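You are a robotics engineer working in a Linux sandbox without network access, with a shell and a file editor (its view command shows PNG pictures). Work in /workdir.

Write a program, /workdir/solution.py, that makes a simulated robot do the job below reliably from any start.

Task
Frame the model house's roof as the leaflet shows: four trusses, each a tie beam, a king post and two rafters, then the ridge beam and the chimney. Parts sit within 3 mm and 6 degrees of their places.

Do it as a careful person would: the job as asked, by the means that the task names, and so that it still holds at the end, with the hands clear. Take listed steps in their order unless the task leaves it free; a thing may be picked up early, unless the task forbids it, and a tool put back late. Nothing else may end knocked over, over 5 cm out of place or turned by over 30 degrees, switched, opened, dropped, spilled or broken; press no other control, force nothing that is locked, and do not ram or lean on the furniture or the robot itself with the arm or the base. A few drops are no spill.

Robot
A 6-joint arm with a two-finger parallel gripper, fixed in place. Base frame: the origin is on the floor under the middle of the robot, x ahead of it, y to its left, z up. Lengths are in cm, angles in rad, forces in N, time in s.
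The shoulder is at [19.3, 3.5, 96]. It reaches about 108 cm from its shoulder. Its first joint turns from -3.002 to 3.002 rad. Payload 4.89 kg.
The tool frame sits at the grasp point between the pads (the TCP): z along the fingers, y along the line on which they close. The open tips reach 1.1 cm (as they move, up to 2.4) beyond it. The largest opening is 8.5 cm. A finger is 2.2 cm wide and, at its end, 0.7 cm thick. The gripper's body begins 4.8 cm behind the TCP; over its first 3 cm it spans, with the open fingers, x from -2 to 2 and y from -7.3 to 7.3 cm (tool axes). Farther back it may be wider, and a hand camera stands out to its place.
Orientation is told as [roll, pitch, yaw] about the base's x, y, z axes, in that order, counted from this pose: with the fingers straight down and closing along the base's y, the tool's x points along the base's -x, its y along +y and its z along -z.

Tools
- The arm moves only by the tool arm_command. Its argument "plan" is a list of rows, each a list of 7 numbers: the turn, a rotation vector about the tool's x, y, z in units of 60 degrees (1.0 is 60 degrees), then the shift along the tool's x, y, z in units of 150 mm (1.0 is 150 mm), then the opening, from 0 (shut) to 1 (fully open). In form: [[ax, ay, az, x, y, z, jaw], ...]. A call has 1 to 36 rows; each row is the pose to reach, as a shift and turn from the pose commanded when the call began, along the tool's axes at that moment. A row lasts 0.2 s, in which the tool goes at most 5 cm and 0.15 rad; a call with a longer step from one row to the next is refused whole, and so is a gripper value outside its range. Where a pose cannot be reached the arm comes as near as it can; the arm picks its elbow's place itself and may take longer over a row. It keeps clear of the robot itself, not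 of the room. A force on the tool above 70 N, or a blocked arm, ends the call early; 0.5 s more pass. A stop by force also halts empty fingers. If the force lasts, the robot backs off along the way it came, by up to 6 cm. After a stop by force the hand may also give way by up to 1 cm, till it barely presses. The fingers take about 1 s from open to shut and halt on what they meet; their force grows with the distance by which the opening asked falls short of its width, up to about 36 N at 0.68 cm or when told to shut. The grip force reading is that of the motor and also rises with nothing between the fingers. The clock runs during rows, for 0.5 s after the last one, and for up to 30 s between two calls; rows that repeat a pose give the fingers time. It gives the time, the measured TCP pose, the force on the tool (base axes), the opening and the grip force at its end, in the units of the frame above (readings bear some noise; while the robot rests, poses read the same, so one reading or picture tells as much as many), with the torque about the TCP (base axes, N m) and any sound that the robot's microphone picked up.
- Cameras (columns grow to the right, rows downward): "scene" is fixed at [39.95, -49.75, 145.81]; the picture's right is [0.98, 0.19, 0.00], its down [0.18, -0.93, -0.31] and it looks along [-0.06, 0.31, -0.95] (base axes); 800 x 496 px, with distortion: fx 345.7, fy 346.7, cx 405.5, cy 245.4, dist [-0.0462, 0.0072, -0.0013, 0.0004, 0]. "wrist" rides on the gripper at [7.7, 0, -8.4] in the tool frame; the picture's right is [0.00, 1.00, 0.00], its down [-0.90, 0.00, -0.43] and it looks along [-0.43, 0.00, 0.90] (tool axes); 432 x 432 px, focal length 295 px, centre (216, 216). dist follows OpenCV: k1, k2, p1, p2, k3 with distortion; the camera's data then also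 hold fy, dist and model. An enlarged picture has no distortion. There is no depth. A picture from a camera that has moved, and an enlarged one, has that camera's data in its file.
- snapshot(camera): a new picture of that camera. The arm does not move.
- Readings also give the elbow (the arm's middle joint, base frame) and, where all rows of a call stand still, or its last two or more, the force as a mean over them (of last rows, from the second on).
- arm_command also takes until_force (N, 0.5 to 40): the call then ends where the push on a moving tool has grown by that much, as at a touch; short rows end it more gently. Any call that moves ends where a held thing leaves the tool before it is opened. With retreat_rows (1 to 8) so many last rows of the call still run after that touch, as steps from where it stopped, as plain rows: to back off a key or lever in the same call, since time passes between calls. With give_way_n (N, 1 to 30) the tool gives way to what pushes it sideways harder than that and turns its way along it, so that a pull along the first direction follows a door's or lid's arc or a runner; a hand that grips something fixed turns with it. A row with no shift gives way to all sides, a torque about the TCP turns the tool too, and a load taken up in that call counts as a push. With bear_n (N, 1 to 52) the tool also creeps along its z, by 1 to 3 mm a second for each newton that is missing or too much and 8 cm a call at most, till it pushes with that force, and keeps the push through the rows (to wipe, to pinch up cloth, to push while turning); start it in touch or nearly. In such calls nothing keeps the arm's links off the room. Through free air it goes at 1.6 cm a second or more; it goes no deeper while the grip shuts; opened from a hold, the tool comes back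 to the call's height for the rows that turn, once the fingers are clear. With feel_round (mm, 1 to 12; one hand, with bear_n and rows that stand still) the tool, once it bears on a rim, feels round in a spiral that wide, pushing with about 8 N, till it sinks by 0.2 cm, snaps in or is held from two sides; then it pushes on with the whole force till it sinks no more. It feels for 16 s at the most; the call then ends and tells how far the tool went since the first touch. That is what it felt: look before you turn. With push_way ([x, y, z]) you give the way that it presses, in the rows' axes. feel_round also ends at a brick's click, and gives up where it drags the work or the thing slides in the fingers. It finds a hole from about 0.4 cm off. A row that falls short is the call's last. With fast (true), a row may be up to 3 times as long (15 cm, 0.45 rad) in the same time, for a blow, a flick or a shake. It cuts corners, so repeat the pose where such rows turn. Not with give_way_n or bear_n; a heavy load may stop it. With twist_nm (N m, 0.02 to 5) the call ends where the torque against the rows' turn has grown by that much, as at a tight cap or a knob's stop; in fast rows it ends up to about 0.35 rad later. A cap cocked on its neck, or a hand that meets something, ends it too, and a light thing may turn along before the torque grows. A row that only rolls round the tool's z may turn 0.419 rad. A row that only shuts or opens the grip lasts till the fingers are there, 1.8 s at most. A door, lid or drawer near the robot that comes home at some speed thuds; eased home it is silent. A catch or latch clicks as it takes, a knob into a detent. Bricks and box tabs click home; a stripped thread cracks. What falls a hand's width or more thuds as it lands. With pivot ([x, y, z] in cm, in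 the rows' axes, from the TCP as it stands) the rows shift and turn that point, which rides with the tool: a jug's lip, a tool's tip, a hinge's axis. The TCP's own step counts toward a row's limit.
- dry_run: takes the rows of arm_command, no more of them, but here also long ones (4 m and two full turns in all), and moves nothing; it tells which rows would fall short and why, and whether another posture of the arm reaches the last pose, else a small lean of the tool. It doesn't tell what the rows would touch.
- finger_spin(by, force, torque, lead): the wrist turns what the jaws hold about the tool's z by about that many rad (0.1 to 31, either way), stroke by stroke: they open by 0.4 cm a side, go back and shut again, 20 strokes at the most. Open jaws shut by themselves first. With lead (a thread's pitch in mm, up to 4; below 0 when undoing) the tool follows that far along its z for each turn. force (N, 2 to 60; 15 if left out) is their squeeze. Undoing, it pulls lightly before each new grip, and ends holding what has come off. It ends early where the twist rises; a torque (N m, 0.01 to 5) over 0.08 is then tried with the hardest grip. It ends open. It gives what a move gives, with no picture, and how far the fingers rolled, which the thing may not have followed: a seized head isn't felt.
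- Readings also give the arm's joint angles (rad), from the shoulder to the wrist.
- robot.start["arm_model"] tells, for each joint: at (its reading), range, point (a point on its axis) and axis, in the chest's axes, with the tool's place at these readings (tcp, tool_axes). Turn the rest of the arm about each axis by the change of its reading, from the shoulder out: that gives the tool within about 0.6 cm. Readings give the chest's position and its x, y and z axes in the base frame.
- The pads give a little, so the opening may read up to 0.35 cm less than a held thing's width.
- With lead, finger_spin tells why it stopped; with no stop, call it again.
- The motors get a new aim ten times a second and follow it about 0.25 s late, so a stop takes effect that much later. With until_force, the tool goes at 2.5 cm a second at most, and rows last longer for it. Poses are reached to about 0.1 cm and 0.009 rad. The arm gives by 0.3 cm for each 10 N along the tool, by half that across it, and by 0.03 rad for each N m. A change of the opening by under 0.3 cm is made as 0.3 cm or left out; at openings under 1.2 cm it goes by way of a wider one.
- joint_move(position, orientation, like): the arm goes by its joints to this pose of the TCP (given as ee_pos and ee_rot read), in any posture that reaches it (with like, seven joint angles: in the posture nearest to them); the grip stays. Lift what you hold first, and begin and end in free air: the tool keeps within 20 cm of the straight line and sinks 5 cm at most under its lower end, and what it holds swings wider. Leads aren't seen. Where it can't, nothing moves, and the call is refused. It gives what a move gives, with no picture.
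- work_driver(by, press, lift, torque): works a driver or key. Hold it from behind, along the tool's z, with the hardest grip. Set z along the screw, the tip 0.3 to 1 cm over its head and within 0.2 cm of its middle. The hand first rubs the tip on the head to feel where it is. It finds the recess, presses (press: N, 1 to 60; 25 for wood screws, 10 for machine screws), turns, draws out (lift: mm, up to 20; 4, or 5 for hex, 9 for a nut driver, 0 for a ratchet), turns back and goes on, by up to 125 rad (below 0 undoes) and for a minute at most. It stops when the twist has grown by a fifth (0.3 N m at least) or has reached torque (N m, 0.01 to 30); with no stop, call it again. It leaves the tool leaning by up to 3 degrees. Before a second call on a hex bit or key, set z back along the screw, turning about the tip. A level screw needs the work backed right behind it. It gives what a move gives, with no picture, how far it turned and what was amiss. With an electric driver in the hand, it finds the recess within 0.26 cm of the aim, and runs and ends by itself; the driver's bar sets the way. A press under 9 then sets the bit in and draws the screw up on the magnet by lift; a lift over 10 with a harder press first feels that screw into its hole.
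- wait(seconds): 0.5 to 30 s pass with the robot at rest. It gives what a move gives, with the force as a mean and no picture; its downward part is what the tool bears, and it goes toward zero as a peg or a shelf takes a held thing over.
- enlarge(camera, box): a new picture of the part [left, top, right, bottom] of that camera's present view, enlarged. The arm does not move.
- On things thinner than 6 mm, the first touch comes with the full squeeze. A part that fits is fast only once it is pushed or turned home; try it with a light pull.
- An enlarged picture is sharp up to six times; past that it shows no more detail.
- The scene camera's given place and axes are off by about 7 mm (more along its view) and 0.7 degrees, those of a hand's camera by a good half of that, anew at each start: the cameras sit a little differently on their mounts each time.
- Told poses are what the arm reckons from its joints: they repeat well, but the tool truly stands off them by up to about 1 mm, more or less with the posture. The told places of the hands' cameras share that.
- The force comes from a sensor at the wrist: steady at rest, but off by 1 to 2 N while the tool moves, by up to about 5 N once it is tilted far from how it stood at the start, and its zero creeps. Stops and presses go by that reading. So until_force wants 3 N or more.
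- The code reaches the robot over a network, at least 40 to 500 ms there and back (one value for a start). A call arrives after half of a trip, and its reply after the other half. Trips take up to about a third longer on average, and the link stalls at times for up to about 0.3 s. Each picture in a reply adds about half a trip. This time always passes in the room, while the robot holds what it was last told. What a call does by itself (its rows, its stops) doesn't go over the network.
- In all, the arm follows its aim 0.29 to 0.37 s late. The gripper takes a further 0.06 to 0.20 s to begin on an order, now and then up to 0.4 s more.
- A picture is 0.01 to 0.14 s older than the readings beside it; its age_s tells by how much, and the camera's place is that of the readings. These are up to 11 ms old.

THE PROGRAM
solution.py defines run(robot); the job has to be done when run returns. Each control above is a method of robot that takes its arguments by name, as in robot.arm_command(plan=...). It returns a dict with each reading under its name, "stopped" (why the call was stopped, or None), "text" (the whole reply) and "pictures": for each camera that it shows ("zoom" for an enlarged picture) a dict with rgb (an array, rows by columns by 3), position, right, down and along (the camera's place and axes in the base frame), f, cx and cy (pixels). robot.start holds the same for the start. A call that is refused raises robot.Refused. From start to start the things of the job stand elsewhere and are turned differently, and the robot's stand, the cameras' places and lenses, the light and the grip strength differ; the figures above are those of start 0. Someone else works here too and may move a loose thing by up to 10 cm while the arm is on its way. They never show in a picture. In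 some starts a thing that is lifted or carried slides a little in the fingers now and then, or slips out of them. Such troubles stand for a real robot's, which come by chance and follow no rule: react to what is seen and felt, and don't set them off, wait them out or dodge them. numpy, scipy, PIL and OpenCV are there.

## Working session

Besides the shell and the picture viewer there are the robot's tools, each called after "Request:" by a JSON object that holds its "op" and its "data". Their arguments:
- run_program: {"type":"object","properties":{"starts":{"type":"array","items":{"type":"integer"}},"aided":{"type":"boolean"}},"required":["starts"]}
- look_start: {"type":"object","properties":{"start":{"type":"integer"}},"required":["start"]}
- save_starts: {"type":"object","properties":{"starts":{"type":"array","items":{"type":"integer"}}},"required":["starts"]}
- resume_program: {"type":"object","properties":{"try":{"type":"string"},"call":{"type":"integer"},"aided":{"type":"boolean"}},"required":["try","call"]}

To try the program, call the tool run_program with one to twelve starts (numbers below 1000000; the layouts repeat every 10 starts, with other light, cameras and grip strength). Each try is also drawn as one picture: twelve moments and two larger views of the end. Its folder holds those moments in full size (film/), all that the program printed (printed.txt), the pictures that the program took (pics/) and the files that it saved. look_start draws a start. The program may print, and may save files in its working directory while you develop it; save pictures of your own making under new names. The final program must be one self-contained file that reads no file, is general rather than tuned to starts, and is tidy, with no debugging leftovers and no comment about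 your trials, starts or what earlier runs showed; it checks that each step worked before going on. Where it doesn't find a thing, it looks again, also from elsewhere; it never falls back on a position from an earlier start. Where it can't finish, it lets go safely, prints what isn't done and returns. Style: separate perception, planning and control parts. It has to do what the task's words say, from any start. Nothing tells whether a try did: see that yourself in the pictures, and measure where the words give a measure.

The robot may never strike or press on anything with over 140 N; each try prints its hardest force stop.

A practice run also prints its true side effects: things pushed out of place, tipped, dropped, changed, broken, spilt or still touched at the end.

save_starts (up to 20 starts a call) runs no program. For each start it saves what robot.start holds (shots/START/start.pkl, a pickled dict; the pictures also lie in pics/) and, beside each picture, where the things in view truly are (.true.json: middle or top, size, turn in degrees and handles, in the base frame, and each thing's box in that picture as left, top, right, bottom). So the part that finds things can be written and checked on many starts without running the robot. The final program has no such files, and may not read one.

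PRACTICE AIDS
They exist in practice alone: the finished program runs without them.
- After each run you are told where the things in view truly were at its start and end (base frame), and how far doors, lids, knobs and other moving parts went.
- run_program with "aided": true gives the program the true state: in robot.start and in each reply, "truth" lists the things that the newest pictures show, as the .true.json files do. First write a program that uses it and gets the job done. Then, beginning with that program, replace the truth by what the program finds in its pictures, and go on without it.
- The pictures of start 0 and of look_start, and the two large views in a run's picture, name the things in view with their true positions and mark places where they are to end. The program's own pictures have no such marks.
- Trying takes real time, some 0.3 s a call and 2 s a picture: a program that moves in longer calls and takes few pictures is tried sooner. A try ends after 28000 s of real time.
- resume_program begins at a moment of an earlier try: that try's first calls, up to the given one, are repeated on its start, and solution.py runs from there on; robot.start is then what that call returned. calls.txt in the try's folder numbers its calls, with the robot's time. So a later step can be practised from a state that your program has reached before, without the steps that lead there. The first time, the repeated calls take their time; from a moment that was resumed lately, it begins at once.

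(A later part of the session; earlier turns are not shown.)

```bash
cd /workdir; wc -l src/*.py dev/*.py; cat src/00_head.py src/10_geometry.py src/20_kit.py
```

```text
    17 src/00_head.py
   200 src/10_geometry.py
   201 src/20_kit.py
   194 src/30_fit.py
   196 src/32_find.py
   226 src/34_scene.py
   186 src/40_motion.py
   227 src/50_plan.py
    93 src/60_control.py
    57 dev/basic.py
    10 dev/det.py
    26 dev/dims.py
    12 dev/f1.py
    17 dev/f2.py
    45 dev/f3.py
    26 dev/f4.py
    87 dev/fitcore.py
    21 dev/g1.py
    11 dev/g2.py
    58 dev/lib.py
     4 dev/load.py
    39 dev/models_param.py
    14 dev/mont.py
    16 dev/ortho.py
     7 dev/rv.py
     6 dev/see.py
     9 dev/sub.py
    19 dev/survey_run.py
    21 dev/t.py
    11 dev/t2.py
    24 dev/x1.py
    19 dev/x2.py
    65 dev/x_common.py
    13 dev/x_lag.py
  2177 total
"""Frames the model house's roof in the leaflet's order.

Four tie beams, four king posts, the four rafters on the chimney's side, the other four, the ridge
beam and the chimney. A part that lies the wrong way for its place is first stood in a square socket
and taken anew.

The file runs from geometry and the kit's drawings over perception, planning and control to the job
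itself. Lengths are in cm, angles in rad. A pose is a 4 x 4 matrix.
"""
import functools
import itertools

import cv2
import numpy as np
from scipy.spatial import ConvexHull, cKDTree
from scipy.spatial.transform import Rotation


# ======================================================================================================
# Geometry
# ======================================================================================================

X, Y, Z = np.eye(3)
DEG = np.pi / 180
inv = np.linalg.inv


def unit(v):
    v = np.asarray(v, float)
    return v / np.maximum(np.linalg.norm(v, axis=-1, keepdims=True), 1e-12)


def pose(rotation=np.eye(3), position=(0, 0, 0)):
    T = np.eye(4)
    T[:3, :3], T[:3, 3] = rotation, position
    return T


def shift(*position):
    return pose(position=np.ravel(position))


def turn(axis, angle=1.0):
    return pose(cv2.Rodrigues(np.asarray(axis, float) * angle)[0])


def frame(y, z, position=(0, 0, 0)):
    """The pose with this z axis whose y axis lies as near to y as it can."""
    z = unit(z)
    x = unit(np.cross(y, z))
    return pose(np.column_stack([x, np.cross(z, x), z]), position)


def apply(T, points):
    return np.asarray(points, float) @ T[:3, :3].T + T[:3, 3]


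def rotation_vector(T):
    return Rotation.from_matrix(T[:3, :3]).as_rotvec()


def apart(A, B):
    """Distance and angle between two poses."""
    cosine = (np.trace(A[:3, :3].T @ B[:3, :3]) - 1) / 2
    return np.linalg.norm(A[:3, 3] - B[:3, 3]), np.arccos(np.clip(cosine, -1, 1))


def blend(A, B, share):
    return pose((A @ turn(rotation_vector(inv(A) @ B), share))[:3, :3], A[:3, 3] + share * (B[:3, 3] - A[:3, 3]))


def box(x0, x1, y0, y1, z0, z1):
    return np.array(list(itertools.product((x0, x1), (y0, y1), (z0, z1))), float)


def prism(outline, half_width):
    """An outline in the x-z plane, drawn out along y."""
    return np.array([(x, y, z) for x, z in outline for y in (-half_width, half_width)], float)


def rings(x, y, levels, sides=20):
    """A round, upright solid through circles given as (radius, height)."""
    angles = np.arange(sides) * 2 * np.pi / sides
    return np.array([(x + r * np.cos(a), y + r * np.sin(a), z) for r, z in levels for a in angles])


def scattered(points, count):
    """So many of the points, each as far as can be from those before it."""
    distance, chosen = np.linalg.norm(points - points.mean(0), axis=1), []
    for _ in range(count):
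        chosen.append(points[distance.argmax()])
        to_last = np.linalg.norm(points - chosen[-1], axis=1)
        distance = np.minimum(distance, to_last) if len(chosen) > 1 else to_last
    return np.array(chosen)


def faces_of(points):
    """Planes (n, d) of a convex hull, with n . p + d <= 0 inside, and its edges as (i, j, n1, n2)."""
    hull = ConvexHull(points)
    edges = {}
    for a, neighbours in enumerate(hull.neighbors):
        for b in neighbours:
            if hull.equations[a, :3] @ hull.equations[b, :3] < 0.9999:
                ends = tuple(sorted(set(hull.simplices[a]) & set(hull.simplices[b])))
                edges[ends] = (*ends, hull.equations[a, :3], hull.equations[b, :3])
    first = np.unique(np.round(hull.equations, 5) + 0.0, axis=0, return_index=True)[1]
    return hull.equations[first], [edges[key] for key in sorted(edges)]


def steps(a, b, spacing):
    """Evenly spaced points between two points, the ends left out."""
    count = int(np.ceil(np.linalg.norm(b - a) / spacing))
    return a + np.outer((np.arange(count) + 0.5) / count, b - a)


class Shape:
    """A rigid body made of convex blocks and round pegs, with the rims of holes drawn on its faces.

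    blocks and pegs are lists of corner points; a rim is (closed outline, normal of its face).
    """

    def __init__(self, blocks, pegs=(), rims=(), spacing=0.23):
        self.hulls = [np.asarray(points, float) for points in (*blocks, *pegs)]
        self.block_count = len(blocks)
        described = [faces_of(points) for points in self.hulls]
        self.planes = [planes for planes, _ in described]
        self.corners = np.vstack(self.hulls)
        self.centre = (self.corners.min(0) + self.corners.max(0)) / 2
        self.radius = np.linalg.norm(self.corners - self.centre, axis=1).max()
        self.balls = np.array([(*p.mean(0), np.linalg.norm(p - p.mean(0), axis=1).max()) for p in self.hulls])
        self.thickness = np.array([np.ptp(points, axis=0).min() for points in self.hulls])
        self._sample_edges(described, rims, spacing)
        self._sample_surface(described)

    def depth(self, points, skip=None):
        """About the distance of points from the body; below zero inside."""
        found = [(points @ planes[:, :3].T + planes[:, 3]).max(1) for k, planes in enumerate(self.planes) if k != skip]
        return np.min(found, axis=0) if found else np.full(len(points), np.inf)

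    def _exposed(self, k, point, normal, other):
        """The normal of the surface that truly meets an edge of block k where a neighbour hides its own."""
        for j, planes in enumerate(self.planes[:self.block_count]):
            height = planes[:, :3] @ point + planes[:, 3]
            through = planes[np.abs(height) < 0.01, :3]
            if j != k and height.max() < 0.01 and len(through) and (through @ normal).min() < -0.99:
                beside = through[(through @ normal > -0.99) & (through @ other > 0.3)]
                return beside[0] if len(beside) else -normal
        return normal

    def _sample_edges(self, described, rims, spacing):
        rows = []
        for k, (points, (_, edges)) in enumerate(zip(self.hulls, described)):
            is_peg = k >= self.block_count
            for i, j, n1, n2 in edges:
                along = unit(points[j] - points[i])
                for p in steps(points[i], points[j], 0.13 if is_peg else spacing):
                    if is_peg:
                        if p[2] > points[:, 2].min() + 0.01:
                            rows.append((*p, *along, *n1, *n2, PEG, k))
                        continue
                    m1, m2 = self._exposed(k, p, n1, n2), self._exposed(k, p, n2, n1)
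                    if m1 @ m2 < 0.99:
                        rows.append((*p, *along, *m1, *m2, CORNER, k))
        for outline, normal in rims:
            for a, b in zip(outline, np.roll(outline, -1, axis=0)):
                rows += [(*p, *unit(b - a), *normal, *normal, RIM, 0) for p in steps(a, b, 0.13)]
        self._edges = np.array(rows)
        self.keep_edges(slice(None))

    def keep_edges(self, which):
        self._edges = self._edges[which]
        self.edge_points, self.edge_along, self.edge_n1, self.edge_n2 = np.split(self._edges[:, :12], 4, axis=1)
        self.edge_kind, self.edge_hull = self._edges[:, 12:].astype(int).T

    def _sample_surface(self, described):
        found, spacing = [], max(0.35, self.radius / 45)
        for k, (points, (planes, edges)) in enumerate(zip(self.hulls, described)):
            if k >= self.block_count:
                low, high = points.min(0), points.max(0)
                cloud = rings(*(low + high)[:2] / 2, [((high - low)[0] / 2, z) for z in
                                                      np.arange(high[2], low[2], -spacing)], 6)
            else:
                grid = np.stack(np.meshgrid(*[np.arange(a + 0.05, b, spacing) for a, b in
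                                              zip(points.min(0), points.max(0))]), -1).reshape(-1, 3)
                height = grid @ planes[:, :3].T + planes[:, 3]
                nearest, below = height.argmax(1), height.max(1)
                skin = (grid - below[:, None] * planes[nearest, :3])[(below < 0) & (below > -spacing)]
                cloud = np.vstack([points, skin, *[steps(points[i], points[j], spacing) for i, j, _, _ in edges]])
            found.append(cloud[self.depth(cloud, skip=k) > -0.02])
        self.surface = np.vstack(found)

    def meet(self, k, eye, rays, inset=0.0):
        """How far along each ray from the eye, in the body's own frame, hull k begins; infinite where it is missed."""
        planes = self.planes[k]
        rate = rays @ planes[:, :3].T
        meet = -(planes[:, :3] @ eye + planes[:, 3] + inset) / np.where(np.abs(rate) < 1e-9, 1e-9, rate)
        enter = np.where(rate <= -1e-9, meet, 0).max(-1)
        return np.where(enter < np.where(rate > -1e-9, meet, np.inf).min(-1), enter, np.inf)

    def hides(self, T, eye, points):
        """Which of the points this body, standing at T, hides from the eye."""
        back = inv(T)
        eye, points = apply(back, eye), apply(back, points)
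        length = np.linalg.norm(points - eye, axis=1)
        rays = (points - eye) / length[:, None]
        to_balls = self.balls[:, :3] - eye
        reach = rays @ to_balls.T
        near = ((to_balls ** 2).sum(1) - reach ** 2 < self.balls[:, 3] ** 2) & (reach - self.balls[:, 3] < length[:, None])
        hidden = np.zeros(len(points), bool)
        for k in np.flatnonzero(near.any(0)):
            which = np.flatnonzero(near[:, k])
            hidden[which] |= self.meet(k, eye, rays[which], 0.015) < length[which] - 0.03
        return hidden


CORNER, PEG, RIM = range(3)


# ======================================================================================================
# The kit: what its pieces look like, how they can rest and where they belong
# ======================================================================================================

TRUSS_Y = (-9.0, -3.0, 3.0, 9.0)
BASE_TOP, WALL_X, WALL_TOP, WALL_DOWEL_TOP = 1.2, 9.2, 5.2, 7.7
TIE_TOP, RIDGE_HEIGHT = WALL_TOP + 1.4, 1.7
SOCKET_X, SOCKET_TOP, HOLDER_TOP, SOCKET_DEPTH = -12.4, 3.2, 2.0, 2.0
POST_TENON, POST_ARM_TOP, POST_ARM_X, POST_TOP = 1.2, 4.75, 1.8, 8.5
POST_PITCH, STAND_TOP, RACK_PLATE = 4.7, 1.8, 0.6
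RAFTER_END, RAFTER_TOP, RAFTER_BLOCK = 4.775, 2.6, 1.6
FOOT_KNEE, HEAD_KNEE = RAFTER_END - 2.1, -RAFTER_END + 1.85
FOOT_HOLE, HEAD_HOLE = RAFTER_END - 1.2, -RAFTER_END + 0.95
RAFTER_RISE = 2 * RAFTER_TOP - RAFTER_BLOCK
RAFTER_SLOPE = np.arctan2(RAFTER_RISE, FOOT_KNEE - HEAD_KNEE)
CHIMNEY_TENON = 1.95
LEAFLET_DEPTH = 14.6


def dowel(x, y, z0, z1, radius=0.27):
    return rings(x, y, [(radius, z0), (radius, z1 - 0.2), (radius - 0.1, z1)])


def round_hole(x, z, side, radius=0.32):
    return rings(x, 0, [(radius, z)], 16), side * Z


def square_hole(x, z, side, half):
    return np.array([(x + a * half, b * half, z) for a, b in ((-1, -1), (1, -1), (1, 1), (-1, 1))]), side * Z


def house_shape():
    """Origin on the table midway between the walls; the chimney's socket lies towards -x."""
    walls = [box(x - 0.8, x + 0.8, -10.5, 10.5, BASE_TOP, WALL_TOP) for x in (-WALL_X, WALL_X)]
    socket = box(SOCKET_X - 1.7, SOCKET_X + 1.7, -2.2, 2.2, BASE_TOP, SOCKET_TOP)
    dowels = [dowel(x, y, WALL_TOP, WALL_DOWEL_TOP) for x in (-WALL_X, WALL_X) for y in TRUSS_Y]
    return Shape([box(-15, 11.5, -11.5, 11.5, 0, BASE_TOP), *walls, socket], dowels,
                 [square_hole(SOCKET_X, SOCKET_TOP, 1, 0.84)], 0.37)


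def tie_shape():
    rims = [rim for s in (1, -1) for rim in (round_hole(-WALL_X, 0.7 * s, s, 0.31), round_hole(WALL_X, 0.7 * s, s, 0.31),
                                             square_hole(0, 0.7 * s, s, 0.41))]
    return Shape([box(-10.4, 10.4, -0.7, 0.7, -0.7, 0.7)], rims=rims, spacing=0.37)


def ridge_shape():
    rims = [round_hole(x, RIDGE_HEIGHT / 2 * s, s, 0.33) for s in (1, -1) for x in TRUSS_Y]
    return Shape([box(-10.8, 10.8, -0.75, 0.75, -RIDGE_HEIGHT / 2, RIDGE_HEIGHT / 2)], rims=rims, spacing=0.37)


def post_shape():
    """Origin at the end of the tenon; the arms reach along x."""
    arms = [prism([(0.74 * s, 2.8), (2.7 * s, 4.1), (2.7 * s, POST_ARM_TOP), (0.74 * s, POST_ARM_TOP)], 0.7)
            for s in (-1, 1)]
    dowels = [dowel(0, 0, POST_TOP, 9.8)] + [dowel(s * POST_ARM_X, 0, POST_ARM_TOP, 5.92) for s in (-1, 1)]
    return Shape([box(-0.74, 0.74, -0.7, 0.7, POST_TENON, POST_TOP), *arms,
                  box(-0.38, 0.38, -0.38, 0.38, 0, POST_TENON)], dowels)


def rafter_shape():
    """Origin in the middle; the foot, which is the longer block, lies towards +x and -z."""
    low, high, block = -RAFTER_TOP, RAFTER_TOP, RAFTER_BLOCK
    bar = prism([(FOOT_KNEE, low), (FOOT_KNEE, low + block), (HEAD_KNEE, high), (HEAD_KNEE, high - block)], 0.7)
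    rims = [round_hole(FOOT_HOLE, low, -1), round_hole(FOOT_HOLE, low + block, 1),
            round_hole(HEAD_HOLE, high, 1), round_hole(HEAD_HOLE, high - block, -1)]
    return Shape([box(FOOT_KNEE, RAFTER_END, -0.7, 0.7, low, low + block), bar,
                  box(-RAFTER_END, HEAD_KNEE, -0.7, 0.7, high - block, high)], rims=rims, spacing=0.19)


def chimney_shape():
    """Origin at the end of the tenon; the broad sides face along x."""
    return Shape([box(-1.38, 1.38, -1.78, 1.78, CHIMNEY_TENON, 12.45), box(-1.6, 1.6, -2, 2, 12.45, 13),
                  box(-0.8, 0.8, -0.8, 0.8, 0, CHIMNEY_TENON)])


def rack_shape():
    pins = [dowel(x, (i - 1.5) * POST_PITCH, z, z + 0.6, 0.2) for i in range(4) for x, z in ((-3.4, RACK_PLATE), (3.95, 4.2))]
    return Shape([box(-5.03, 5.9, -9.5, 9.5, 0, RACK_PLATE), box(3.16, 4.75, -9.5, 9.5, RACK_PLATE, 4.2)], pins, spacing=0.37)


def stand_shape():
    return Shape([box(-3, 3, -9.5, 9.5, 0, 0.4), box(-2, 2, -9.5, 9.5, 0.4, STAND_TOP)], spacing=0.37)


def holder_shape():
    return Shape([box(-2.2, 2.2, -2.2, 2.2, 0, HOLDER_TOP)], rims=[square_hole(0, HOLDER_TOP, 1, 0.87)])


def leaflet_shape():
    """Origin in the middle of the lower edge; the sheet leans towards +x."""
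    sheet = prism([(0, 0.3), (0.3, 0.15), (LEAFLET_DEPTH + 0.3, 27.85), (LEAFLET_DEPTH, 28)], 21)
    return Shape([sheet, box(0.4, LEAFLET_DEPTH, -21, 21, 0, 0.3)], spacing=0.8)


SHAPES = {"house": house_shape(), "tie": tie_shape(), "ridge": ridge_shape(), "post": post_shape(),
          "rafter": rafter_shape(), "chimney": chimney_shape(), "rack": rack_shape(), "stand": stand_shape(),
          "holder": holder_shape(), "leaflet": leaflet_shape()}
COUNTS = {"house": 1, "leaflet": 1, "chimney": 1, "post": 4, "stand": 1, "rack": 2, "holder": 1, "tie": 4, "ridge": 1,
          "rafter": 8}
PARTS = ("tie", "post", "rafter", "ridge", "chimney")


class Body:
    """One thing in the room, or one that rides with the hand. A built-in part has the house as its bearer."""

    def __init__(self, kind, T, shape=None, rides=False):
        self.kind, self.T, self.shape, self.rides = kind, T, shape or SHAPES[kind], rides
        self.flat, self.merit, self.bearer = True, 1.0, None

    @property
    def middle(self):
        return apply(self.T, self.shape.centre)


HALF_TURNS = [turn(axis, np.pi) for axis in (Z, X, Y)]
SYMMETRIES = {"tie": HALF_TURNS, "ridge": HALF_TURNS, "post": HALF_TURNS[:1], "chimney": HALF_TURNS[:1], "rafter": []}


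class Place:
    """Where a part belongs, in the house's frame.

    The part goes down onto its pegs or into its hole by the depth. Joints are (point, the place of what it meets there).
    """

    def __init__(self, name, kind, T, depth, joints=()):
        self.name, self.kind, self.depth, self.joints = name, kind, depth, joints
        self.T, self.poses = T, [T] + [T @ S for S in SYMMETRIES[kind]]


def leaflet_steps():
    """The places to be filled, step by step."""
    foot_z = TIE_TOP - POST_TENON
    ties = [Place(f"tie beam {n}", "tie", shift(0, y, TIE_TOP - 0.7), WALL_DOWEL_TOP - WALL_TOP)
            for n, y in enumerate(TRUSS_Y, 1)]
    posts = [Place(f"king post {n}", "post", shift(0, y, foot_z), POST_TENON, [((0, y, TIE_TOP), tie)])
             for n, (y, tie) in enumerate(zip(TRUSS_Y, ties), 1)]
    rafters = [[Place(f"rafter {n} on the {name} side", "rafter",
                      shift(side * (WALL_X - FOOT_HOLE), y, TIE_TOP + RAFTER_TOP) @ turn(Z, np.pi * (side < 0)), 1.2,
                      [((side * WALL_X, y, TIE_TOP), None), ((side * POST_ARM_X, y, foot_z + POST_ARM_TOP + 1), post)])
                for n, (y, post) in enumerate(zip(TRUSS_Y, posts), 1)] for side, name in ((-1, "chimney's"), (1, "far"))]
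    ridge = Place("ridge beam", "ridge", shift(0, 0, foot_z + POST_TOP + RIDGE_HEIGHT / 2) @ turn(Z, np.pi / 2), 1.3,
                  [((0, y, foot_z + POST_TOP + 1), post) for y, post in zip(TRUSS_Y, posts)])
    chimney = Place("chimney", "chimney", shift(SOCKET_X, 0, SOCKET_TOP - CHIMNEY_TENON), CHIMNEY_TENON)
    return [ties, posts, *rafters, [ridge], [chimney]]


STEPS = leaflet_steps()
# How each part stands in a square socket, counted from the middle of the socket's floor.
STANDING = {"rafter": [turn(Y, -s * np.pi / 2) @ shift(s * RAFTER_END, 0, -s * (RAFTER_TOP - RAFTER_BLOCK / 2)) for s in (1, -1)],
            "tie": [turn(Y, -s * np.pi / 2) @ shift(s * 10.4, 0, 0) for s in (1, -1)],
            "ridge": [], "post": [np.eye(4)], "chimney": [np.eye(4)]}


# The hand, in the tool frame

PAD_THICKNESS = 0.1


def fingertip(gap):
    """How far the tips reach beyond the TCP."""
    return min(2.4, 1.1 + np.sqrt(5.715 ** 2 - (gap / 2 - 0.46) ** 2) - 4.28)


def hand_boxes(gap):
    """Boxes that enclose the hand, as (pose, half sizes); those of the fingers stand on the +y side only."""
    def upright(x, y0, y1, z0, z1):
        return shift(0, (y0 + y1) / 2, (z0 + z1) / 2), np.array([x, (y1 - y0) / 2, (z1 - z0) / 2])

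    def link(a, b, x, radius):
        a, b = np.r_[0, a], np.r_[0, b]
        return frame(np.cross(b - a, X), b - a, (a + b) / 2), np.array([x, radius, np.linalg.norm(b - a) / 2 + 0.7 * radius])

    side, tip = gap / 2, fingertip(gap)
    swing = np.arctan2(3.76, 4.3) - np.arcsin((side - 0.46) / 5.715)
    knuckle = (3.06 + 3.15 * np.cos(swing) + 0.41 * np.sin(swing), -8.32 + 3.15 * np.sin(swing) - 0.41 * np.cos(swing))
    heel, root = (side + 2.55, tip - 5.05), (side + 0.8, tip - 4.45)
    return [upright(1.1, side, side + 0.7, tip - 3.8, tip), upright(1.0, side + 0.7, side + 1.35, tip - 4.4, tip - 0.7),
            link(root, heel, 1.35, 0.65), link(heel, knuckle, 1.4, 0.7), link((1.27, -7.67), root, 1.95, 0.6),
            upright(2.0, -4.0, 4.0, -7.8, -4.8), upright(3.8, -4.3, 4.3, -14.2, -7.4),
            (shift(8.2, 0, -9.5) @ turn(Y, -0.445), np.array([1.8, 1.8, 1.5])),
            (shift(-5.0, 0, -9.6), np.array([1.9, 1.9, 2.1])),
            (shift(5.4, 0, -11.0) @ turn(Y, -0.445), np.array([2.2, 0.7, 0.7]))]


@functools.lru_cache(None)
def hand_shape(gap, margin=0.1):
    corners = [apply(T, box(*np.outer(half + margin, (-1, 1)).ravel())) for T, half in hand_boxes(gap)[:6]]
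    return Shape(corners + [points * (1, -1, 1) for points in corners[:5]], spacing=0.5)


def pads_shape(gap):
    """The two fingertips, with only the straight edges that frame their black gripping faces."""
    tip = fingertip(gap)
    shape = Shape([box(-1.1, 1.1, s * gap / 2, s * (gap / 2 + 0.7), tip - 3.8, tip) for s in (-1, 1)], spacing=0.1)
    x, y, z = shape.edge_points.T
    kept = (np.abs(y) < gap / 2 + 0.01) & (z > tip - 3.3) & ((np.abs(x) < 0.7) | (z < tip - 0.4))
    y += PAD_THICKNESS * np.sign(y) * (x > 1.09)
    shape.keep_edges(kept)
    return shape
```

```bash
cd /workdir; cat src/30_fit.py
```

```text
# ======================================================================================================
# Perception: pictures, and laying a drawing over them
# ======================================================================================================

BRIGHTNESS_AND_HUES = np.array([[1 / 3, 1 / 3, 1 / 3], [1, -1, 0], [0.5, 0.5, -1]], np.float32).T
POSTURE_ERROR, BY_PAINT = 0.05, 0.5
FLAT = np.array([1.0, 1.0, 0.02, 0.001, 0.001, 0.3])
FREE = np.array([1.0, 1.0, 0.7, 0.25, 0.25, 0.3])


def camera_pose(picture):
    axes = np.column_stack([picture["right"], picture["down"], picture["along"]])
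    return pose(Rotation.from_matrix(axes).as_matrix(), picture["position"])


class Lens:
    """What all pictures of the hand camera share: its seat on the tool and the colour that it gives the table."""

    def __init__(self, picture, tool):
        self.told, self.error = inv(tool) @ camera_pose(picture), np.eye(4)
        self.f, self.size = picture["f"], picture["rgb"].shape[1]
        self.table_colour = None

    @property
    def seat(self):
        return self.told @ self.error


class View:
    """One picture. offset is how far the hand truly stood off its told place."""

    def __init__(self, picture, lens, tool, gap):
        self.lens, self.told, self.offset = lens, camera_pose(picture), np.zeros(3)
        self.rgb, self.f = picture["rgb"], picture["f"]
        self.centre = np.array([picture["cx"], picture["cy"]]) - 0.5
        self.size = np.array(self.rgb.shape[1::-1])
        self.tool, self.gap = tool, gap
        self.riders = [Body("hand", tool, hand_shape(round(gap, 1)), rides=True)]
        self.tones = cv2.GaussianBlur(self.rgb.astype(np.float32), (0, 0), 0.8) @ BRIGHTNESS_AND_HUES
        self.sketches = {}

    @property
    def T(self):
        return self.told @ self.lens.error

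    def paints(self):
        return paint_shares(self.rgb, self.lens.table_colour)

    def place(self, body):
        """Where the hand, at this picture's posture, would have to reckon the body to be."""
        return body.T if body.rides else shift(-self.offset) @ body.T

    def project(self, points):
        """Pixels and depths of points."""
        seen = apply(inv(self.T), points)
        return seen[..., :2] / np.maximum(seen[..., 2:], 0.01) * self.f + self.centre, seen[..., 2]

    def rays(self, pixels):
        """Directions through pixels, one unit deep."""
        flat = (pixels - self.centre) / self.f
        return np.concatenate([flat, np.ones_like(flat[..., :1])], -1) @ self.T[:3, :3].T

    def shows(self, points, blockers):
        """Which points lie in the picture with nothing in front of them."""
        pixels, depth = self.project(points)
        shown = (pixels > 4).all(1) & (pixels < self.size - 5).all(1) & (depth > 1)
        eye = self.T[:3, 3]
        for body in blockers if shown.any() else ():
            to_body, which = body.middle - eye, np.flatnonzero(shown)
            if len(which) and (np.linalg.norm(np.cross(unit(points[which] - eye), to_body), axis=1) < body.shape.radius).any():
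                shown[which] = ~body.shape.hides(body.T, eye, points[which])
        return shown


class Trace:
    """The edges of one body that one view should show, and where the picture has them."""

    def __init__(self, view, body, others):
        self.view, self.body, shape = view, body, body.shape
        to_eye = apply(inv(body.T), view.T[:3, 3]) - shape.edge_points
        thickness = shape.thickness[shape.edge_hull] * view.f / np.linalg.norm(to_eye, axis=1)
        grazing = np.clip(3 / thickness, 0.06, 0.3) * (shape.edge_kind != PEG)
        one, other = ((unit(to_eye) * normal).sum(1) > grazing for normal in (shape.edge_n1, shape.edge_n2))
        which = np.flatnonzero(np.where(shape.edge_kind == PEG, one != other, one | other))
        blockers = [body] + [b for b in (*view.riders, *others) if b is not body and body.kind != "pads"]
        self.which = which[view.shows(apply(body.T, shape.edge_points[which]), blockers)]
        self.outline = (one != other)[self.which]
        self.telling = self.outline | (shape.edge_kind[self.which] == RIM)

    def search(self, reach):
        """Looks across each edge, reach cm to either side, for the nearest clear step.

        From afar that is where the body's paint ends, from near by it is any step in tone.
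        """
        view, T, shape = self.view, self.view.place(self.body), self.body.shape
        self.points = apply(T, shape.edge_points[self.which])
        self.pixels, depth = view.project(self.points)
        self.scale = view.f / np.maximum(depth, 1)
        along, outward = (view.project(self.points + 0.01 * way[self.which] @ T[:3, :3].T)[0] - self.pixels
                          for way in (shape.edge_along, shape.edge_n1 + shape.edge_n2))
        self.length = np.minimum(1, 100 * np.linalg.norm(along, axis=1) / self.scale)
        along = unit(along)
        self.across = along[:, ::-1] * (1, -1)
        self.across *= np.where((self.across * outward).sum(1) < 0, -1, 1)[:, None]
        self.reach = np.clip(reach * self.scale, 2.0, 60)[:, None]
        span = np.arange(-int(self.reach.max()) - 3, int(self.reach.max()) + 4)
        line = self.pixels[:, None] + span[:, None] * self.across[:, None]

        def profile(layer, zoom=1.0):
            return sum(cv2.remap(layer, (zoom * (line + side * along[:, None])).astype(np.float32), None, cv2.INTER_LINEAR,
                                 borderMode=cv2.BORDER_REPLICATE) for side in (-1.5, 0, 1.5)) / 3

        if reach > BY_PAINT:
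            paint = profile(view.paints[LOOKS[self.body.kind][0]], 0.5)
            painted = (shape.edge_hull == 0) if self.body.kind in TWO_TONED else shape.edge_kind == CORNER
            step = 0.5 * np.maximum(paint[:, :-2] - paint[:, 2:], 0) * (self.outline & painted[self.which])[:, None]
        else:
            tones = profile(view.tones)
            step = np.linalg.norm(tones[:, 2:] - tones[:, :-2], axis=2) / (tones[:, 1:-1, 0] + 30)
        before, here, after, span = step[:, :-2], step[:, 1:-1], step[:, 2:], span[2:-2]
        merit = ((here >= before) & (here > after) & (np.abs(span) <= self.reach)) * np.minimum(here, 0.2)
        best = np.arange(len(merit)), (merit * np.exp(-(span / self.reach) ** 2)).argmax(1)
        before, here, after = before[best], here[best], after[best]
        self.miss = span[best[1]] + np.clip((before - after) / np.minimum(before - 2 * here + after, -1e-9) / 2, -0.5, 0.5)
        self.clarity = (merit[best] > 0) * here ** 4 / (here ** 4 + 0.07 ** 4)
        return self

    @property
    def noise(self):
        return np.hypot(0.55, 0.025 * self.scale)


def traces(bodies, views, others):
    found = [Trace(view, body, others) for view in views for body in bodies if not body.rides or body in view.riders]
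    return [trace for trace in found if len(trace.which) >= 5]


def fit(spreads, views, others, reaches, axes=np.eye(3), drift=POSTURE_ERROR, lens_spread=None):
    """Moves bodies till their edges lie on those of the pictures; what they bear goes with them.

    spreads tells for each body how far off it may be: three shifts and three turns, in the given axes.
    The views' offsets are found along with them, and so is the camera's seat if it has a lens_spread.
    """
    bodies, lens = list(spreads), views[0].lens
    standing = [body for body in dict.fromkeys([*bodies, *others]) if not body.rides]
    first_view = 6 * len(bodies)
    first_lens = first_view + 3 * len(views)
    spread = np.concatenate([*spreads.values(), np.full(3 * len(views), drift),
                             np.zeros(6) if lens_spread is None else lens_spread])
    stiffness = 1 / np.maximum(spread, 1e-6) ** 2
    moved, found = np.zeros(len(spread)), None
    moved[first_view:first_lens] = np.ravel([view.offset for view in views]) * (drift > 0)
    for reach in reaches:
        found = found or traces(bodies, views, standing)
        normal, pull = np.diag(stiffness), -stiffness * moved
        for trace in found:
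            view, body = trace.search(reach).view, trace.body
            seen = apply(inv(view.T), trace.points)
            slope = np.column_stack([trace.across, -(trace.across * seen[:, :2]).sum(1) / seen[:, 2]]) * trace.scale[:, None]
            world = slope @ view.T[:3, :3].T
            J, slots = [-world * (not body.rides), -slope, -np.cross(seen, slope)], []
            for mover in (body, body.bearer) if body.bearer in spreads else (body,):
                J += [world @ axes, np.cross(trace.points - mover.middle, world) @ axes]
                slots += [6 * bodies.index(mover) + k for k in range(6)]
            J, slots = np.hstack(J), np.r_[first_view + 3 * views.index(view) + np.arange(3), first_lens + np.arange(6), slots]
            tolerance = np.maximum(trace.noise, trace.reach[:, 0] / (1.5 if reach > BY_PAINT else 3))
            weight = trace.clarity * trace.length / (1 + (trace.miss / tolerance) ** 2) / (2 * trace.noise) ** 2
            normal[np.ix_(slots, slots)] += J.T @ (J * weight[:, None])
            pull[slots] += J.T @ (weight * trace.miss)
        change = np.linalg.solve(normal, pull)
        moved += change
        for body, step in zip(bodies, change[:first_view].reshape(-1, 6)):
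            motion = shift(body.middle + axes @ step[:3]) @ turn(axes @ step[3:]) @ shift(-body.middle)
            for carried in [body] + [b for b in standing if b.bearer is body]:
                carried.T = motion @ carried.T
        for view, step in zip(views, change[first_view:first_lens].reshape(-1, 3)):
            view.offset = view.offset + step
        if lens_spread is not None:
            lens.error = lens.error @ shift(change[-6:-3]) @ turn(change[-3:])
        if reach > 0.25:
            found = None


def agreement(body, views, others):
    """The share of a body's outline that the pictures bear out, and the share of it that they could."""
    good = total = 0.0
    for trace in traces([body], views, others):
        weight = trace.search(0.12).length * trace.telling
        good += (weight * trace.clarity / (1 + (trace.miss / (1.5 * trace.noise)) ** 4)).sum()
        total += weight.sum()
    return good / max(total, 1e-9), total / (0.25 * (body.shape.edge_kind != PEG).sum())
```

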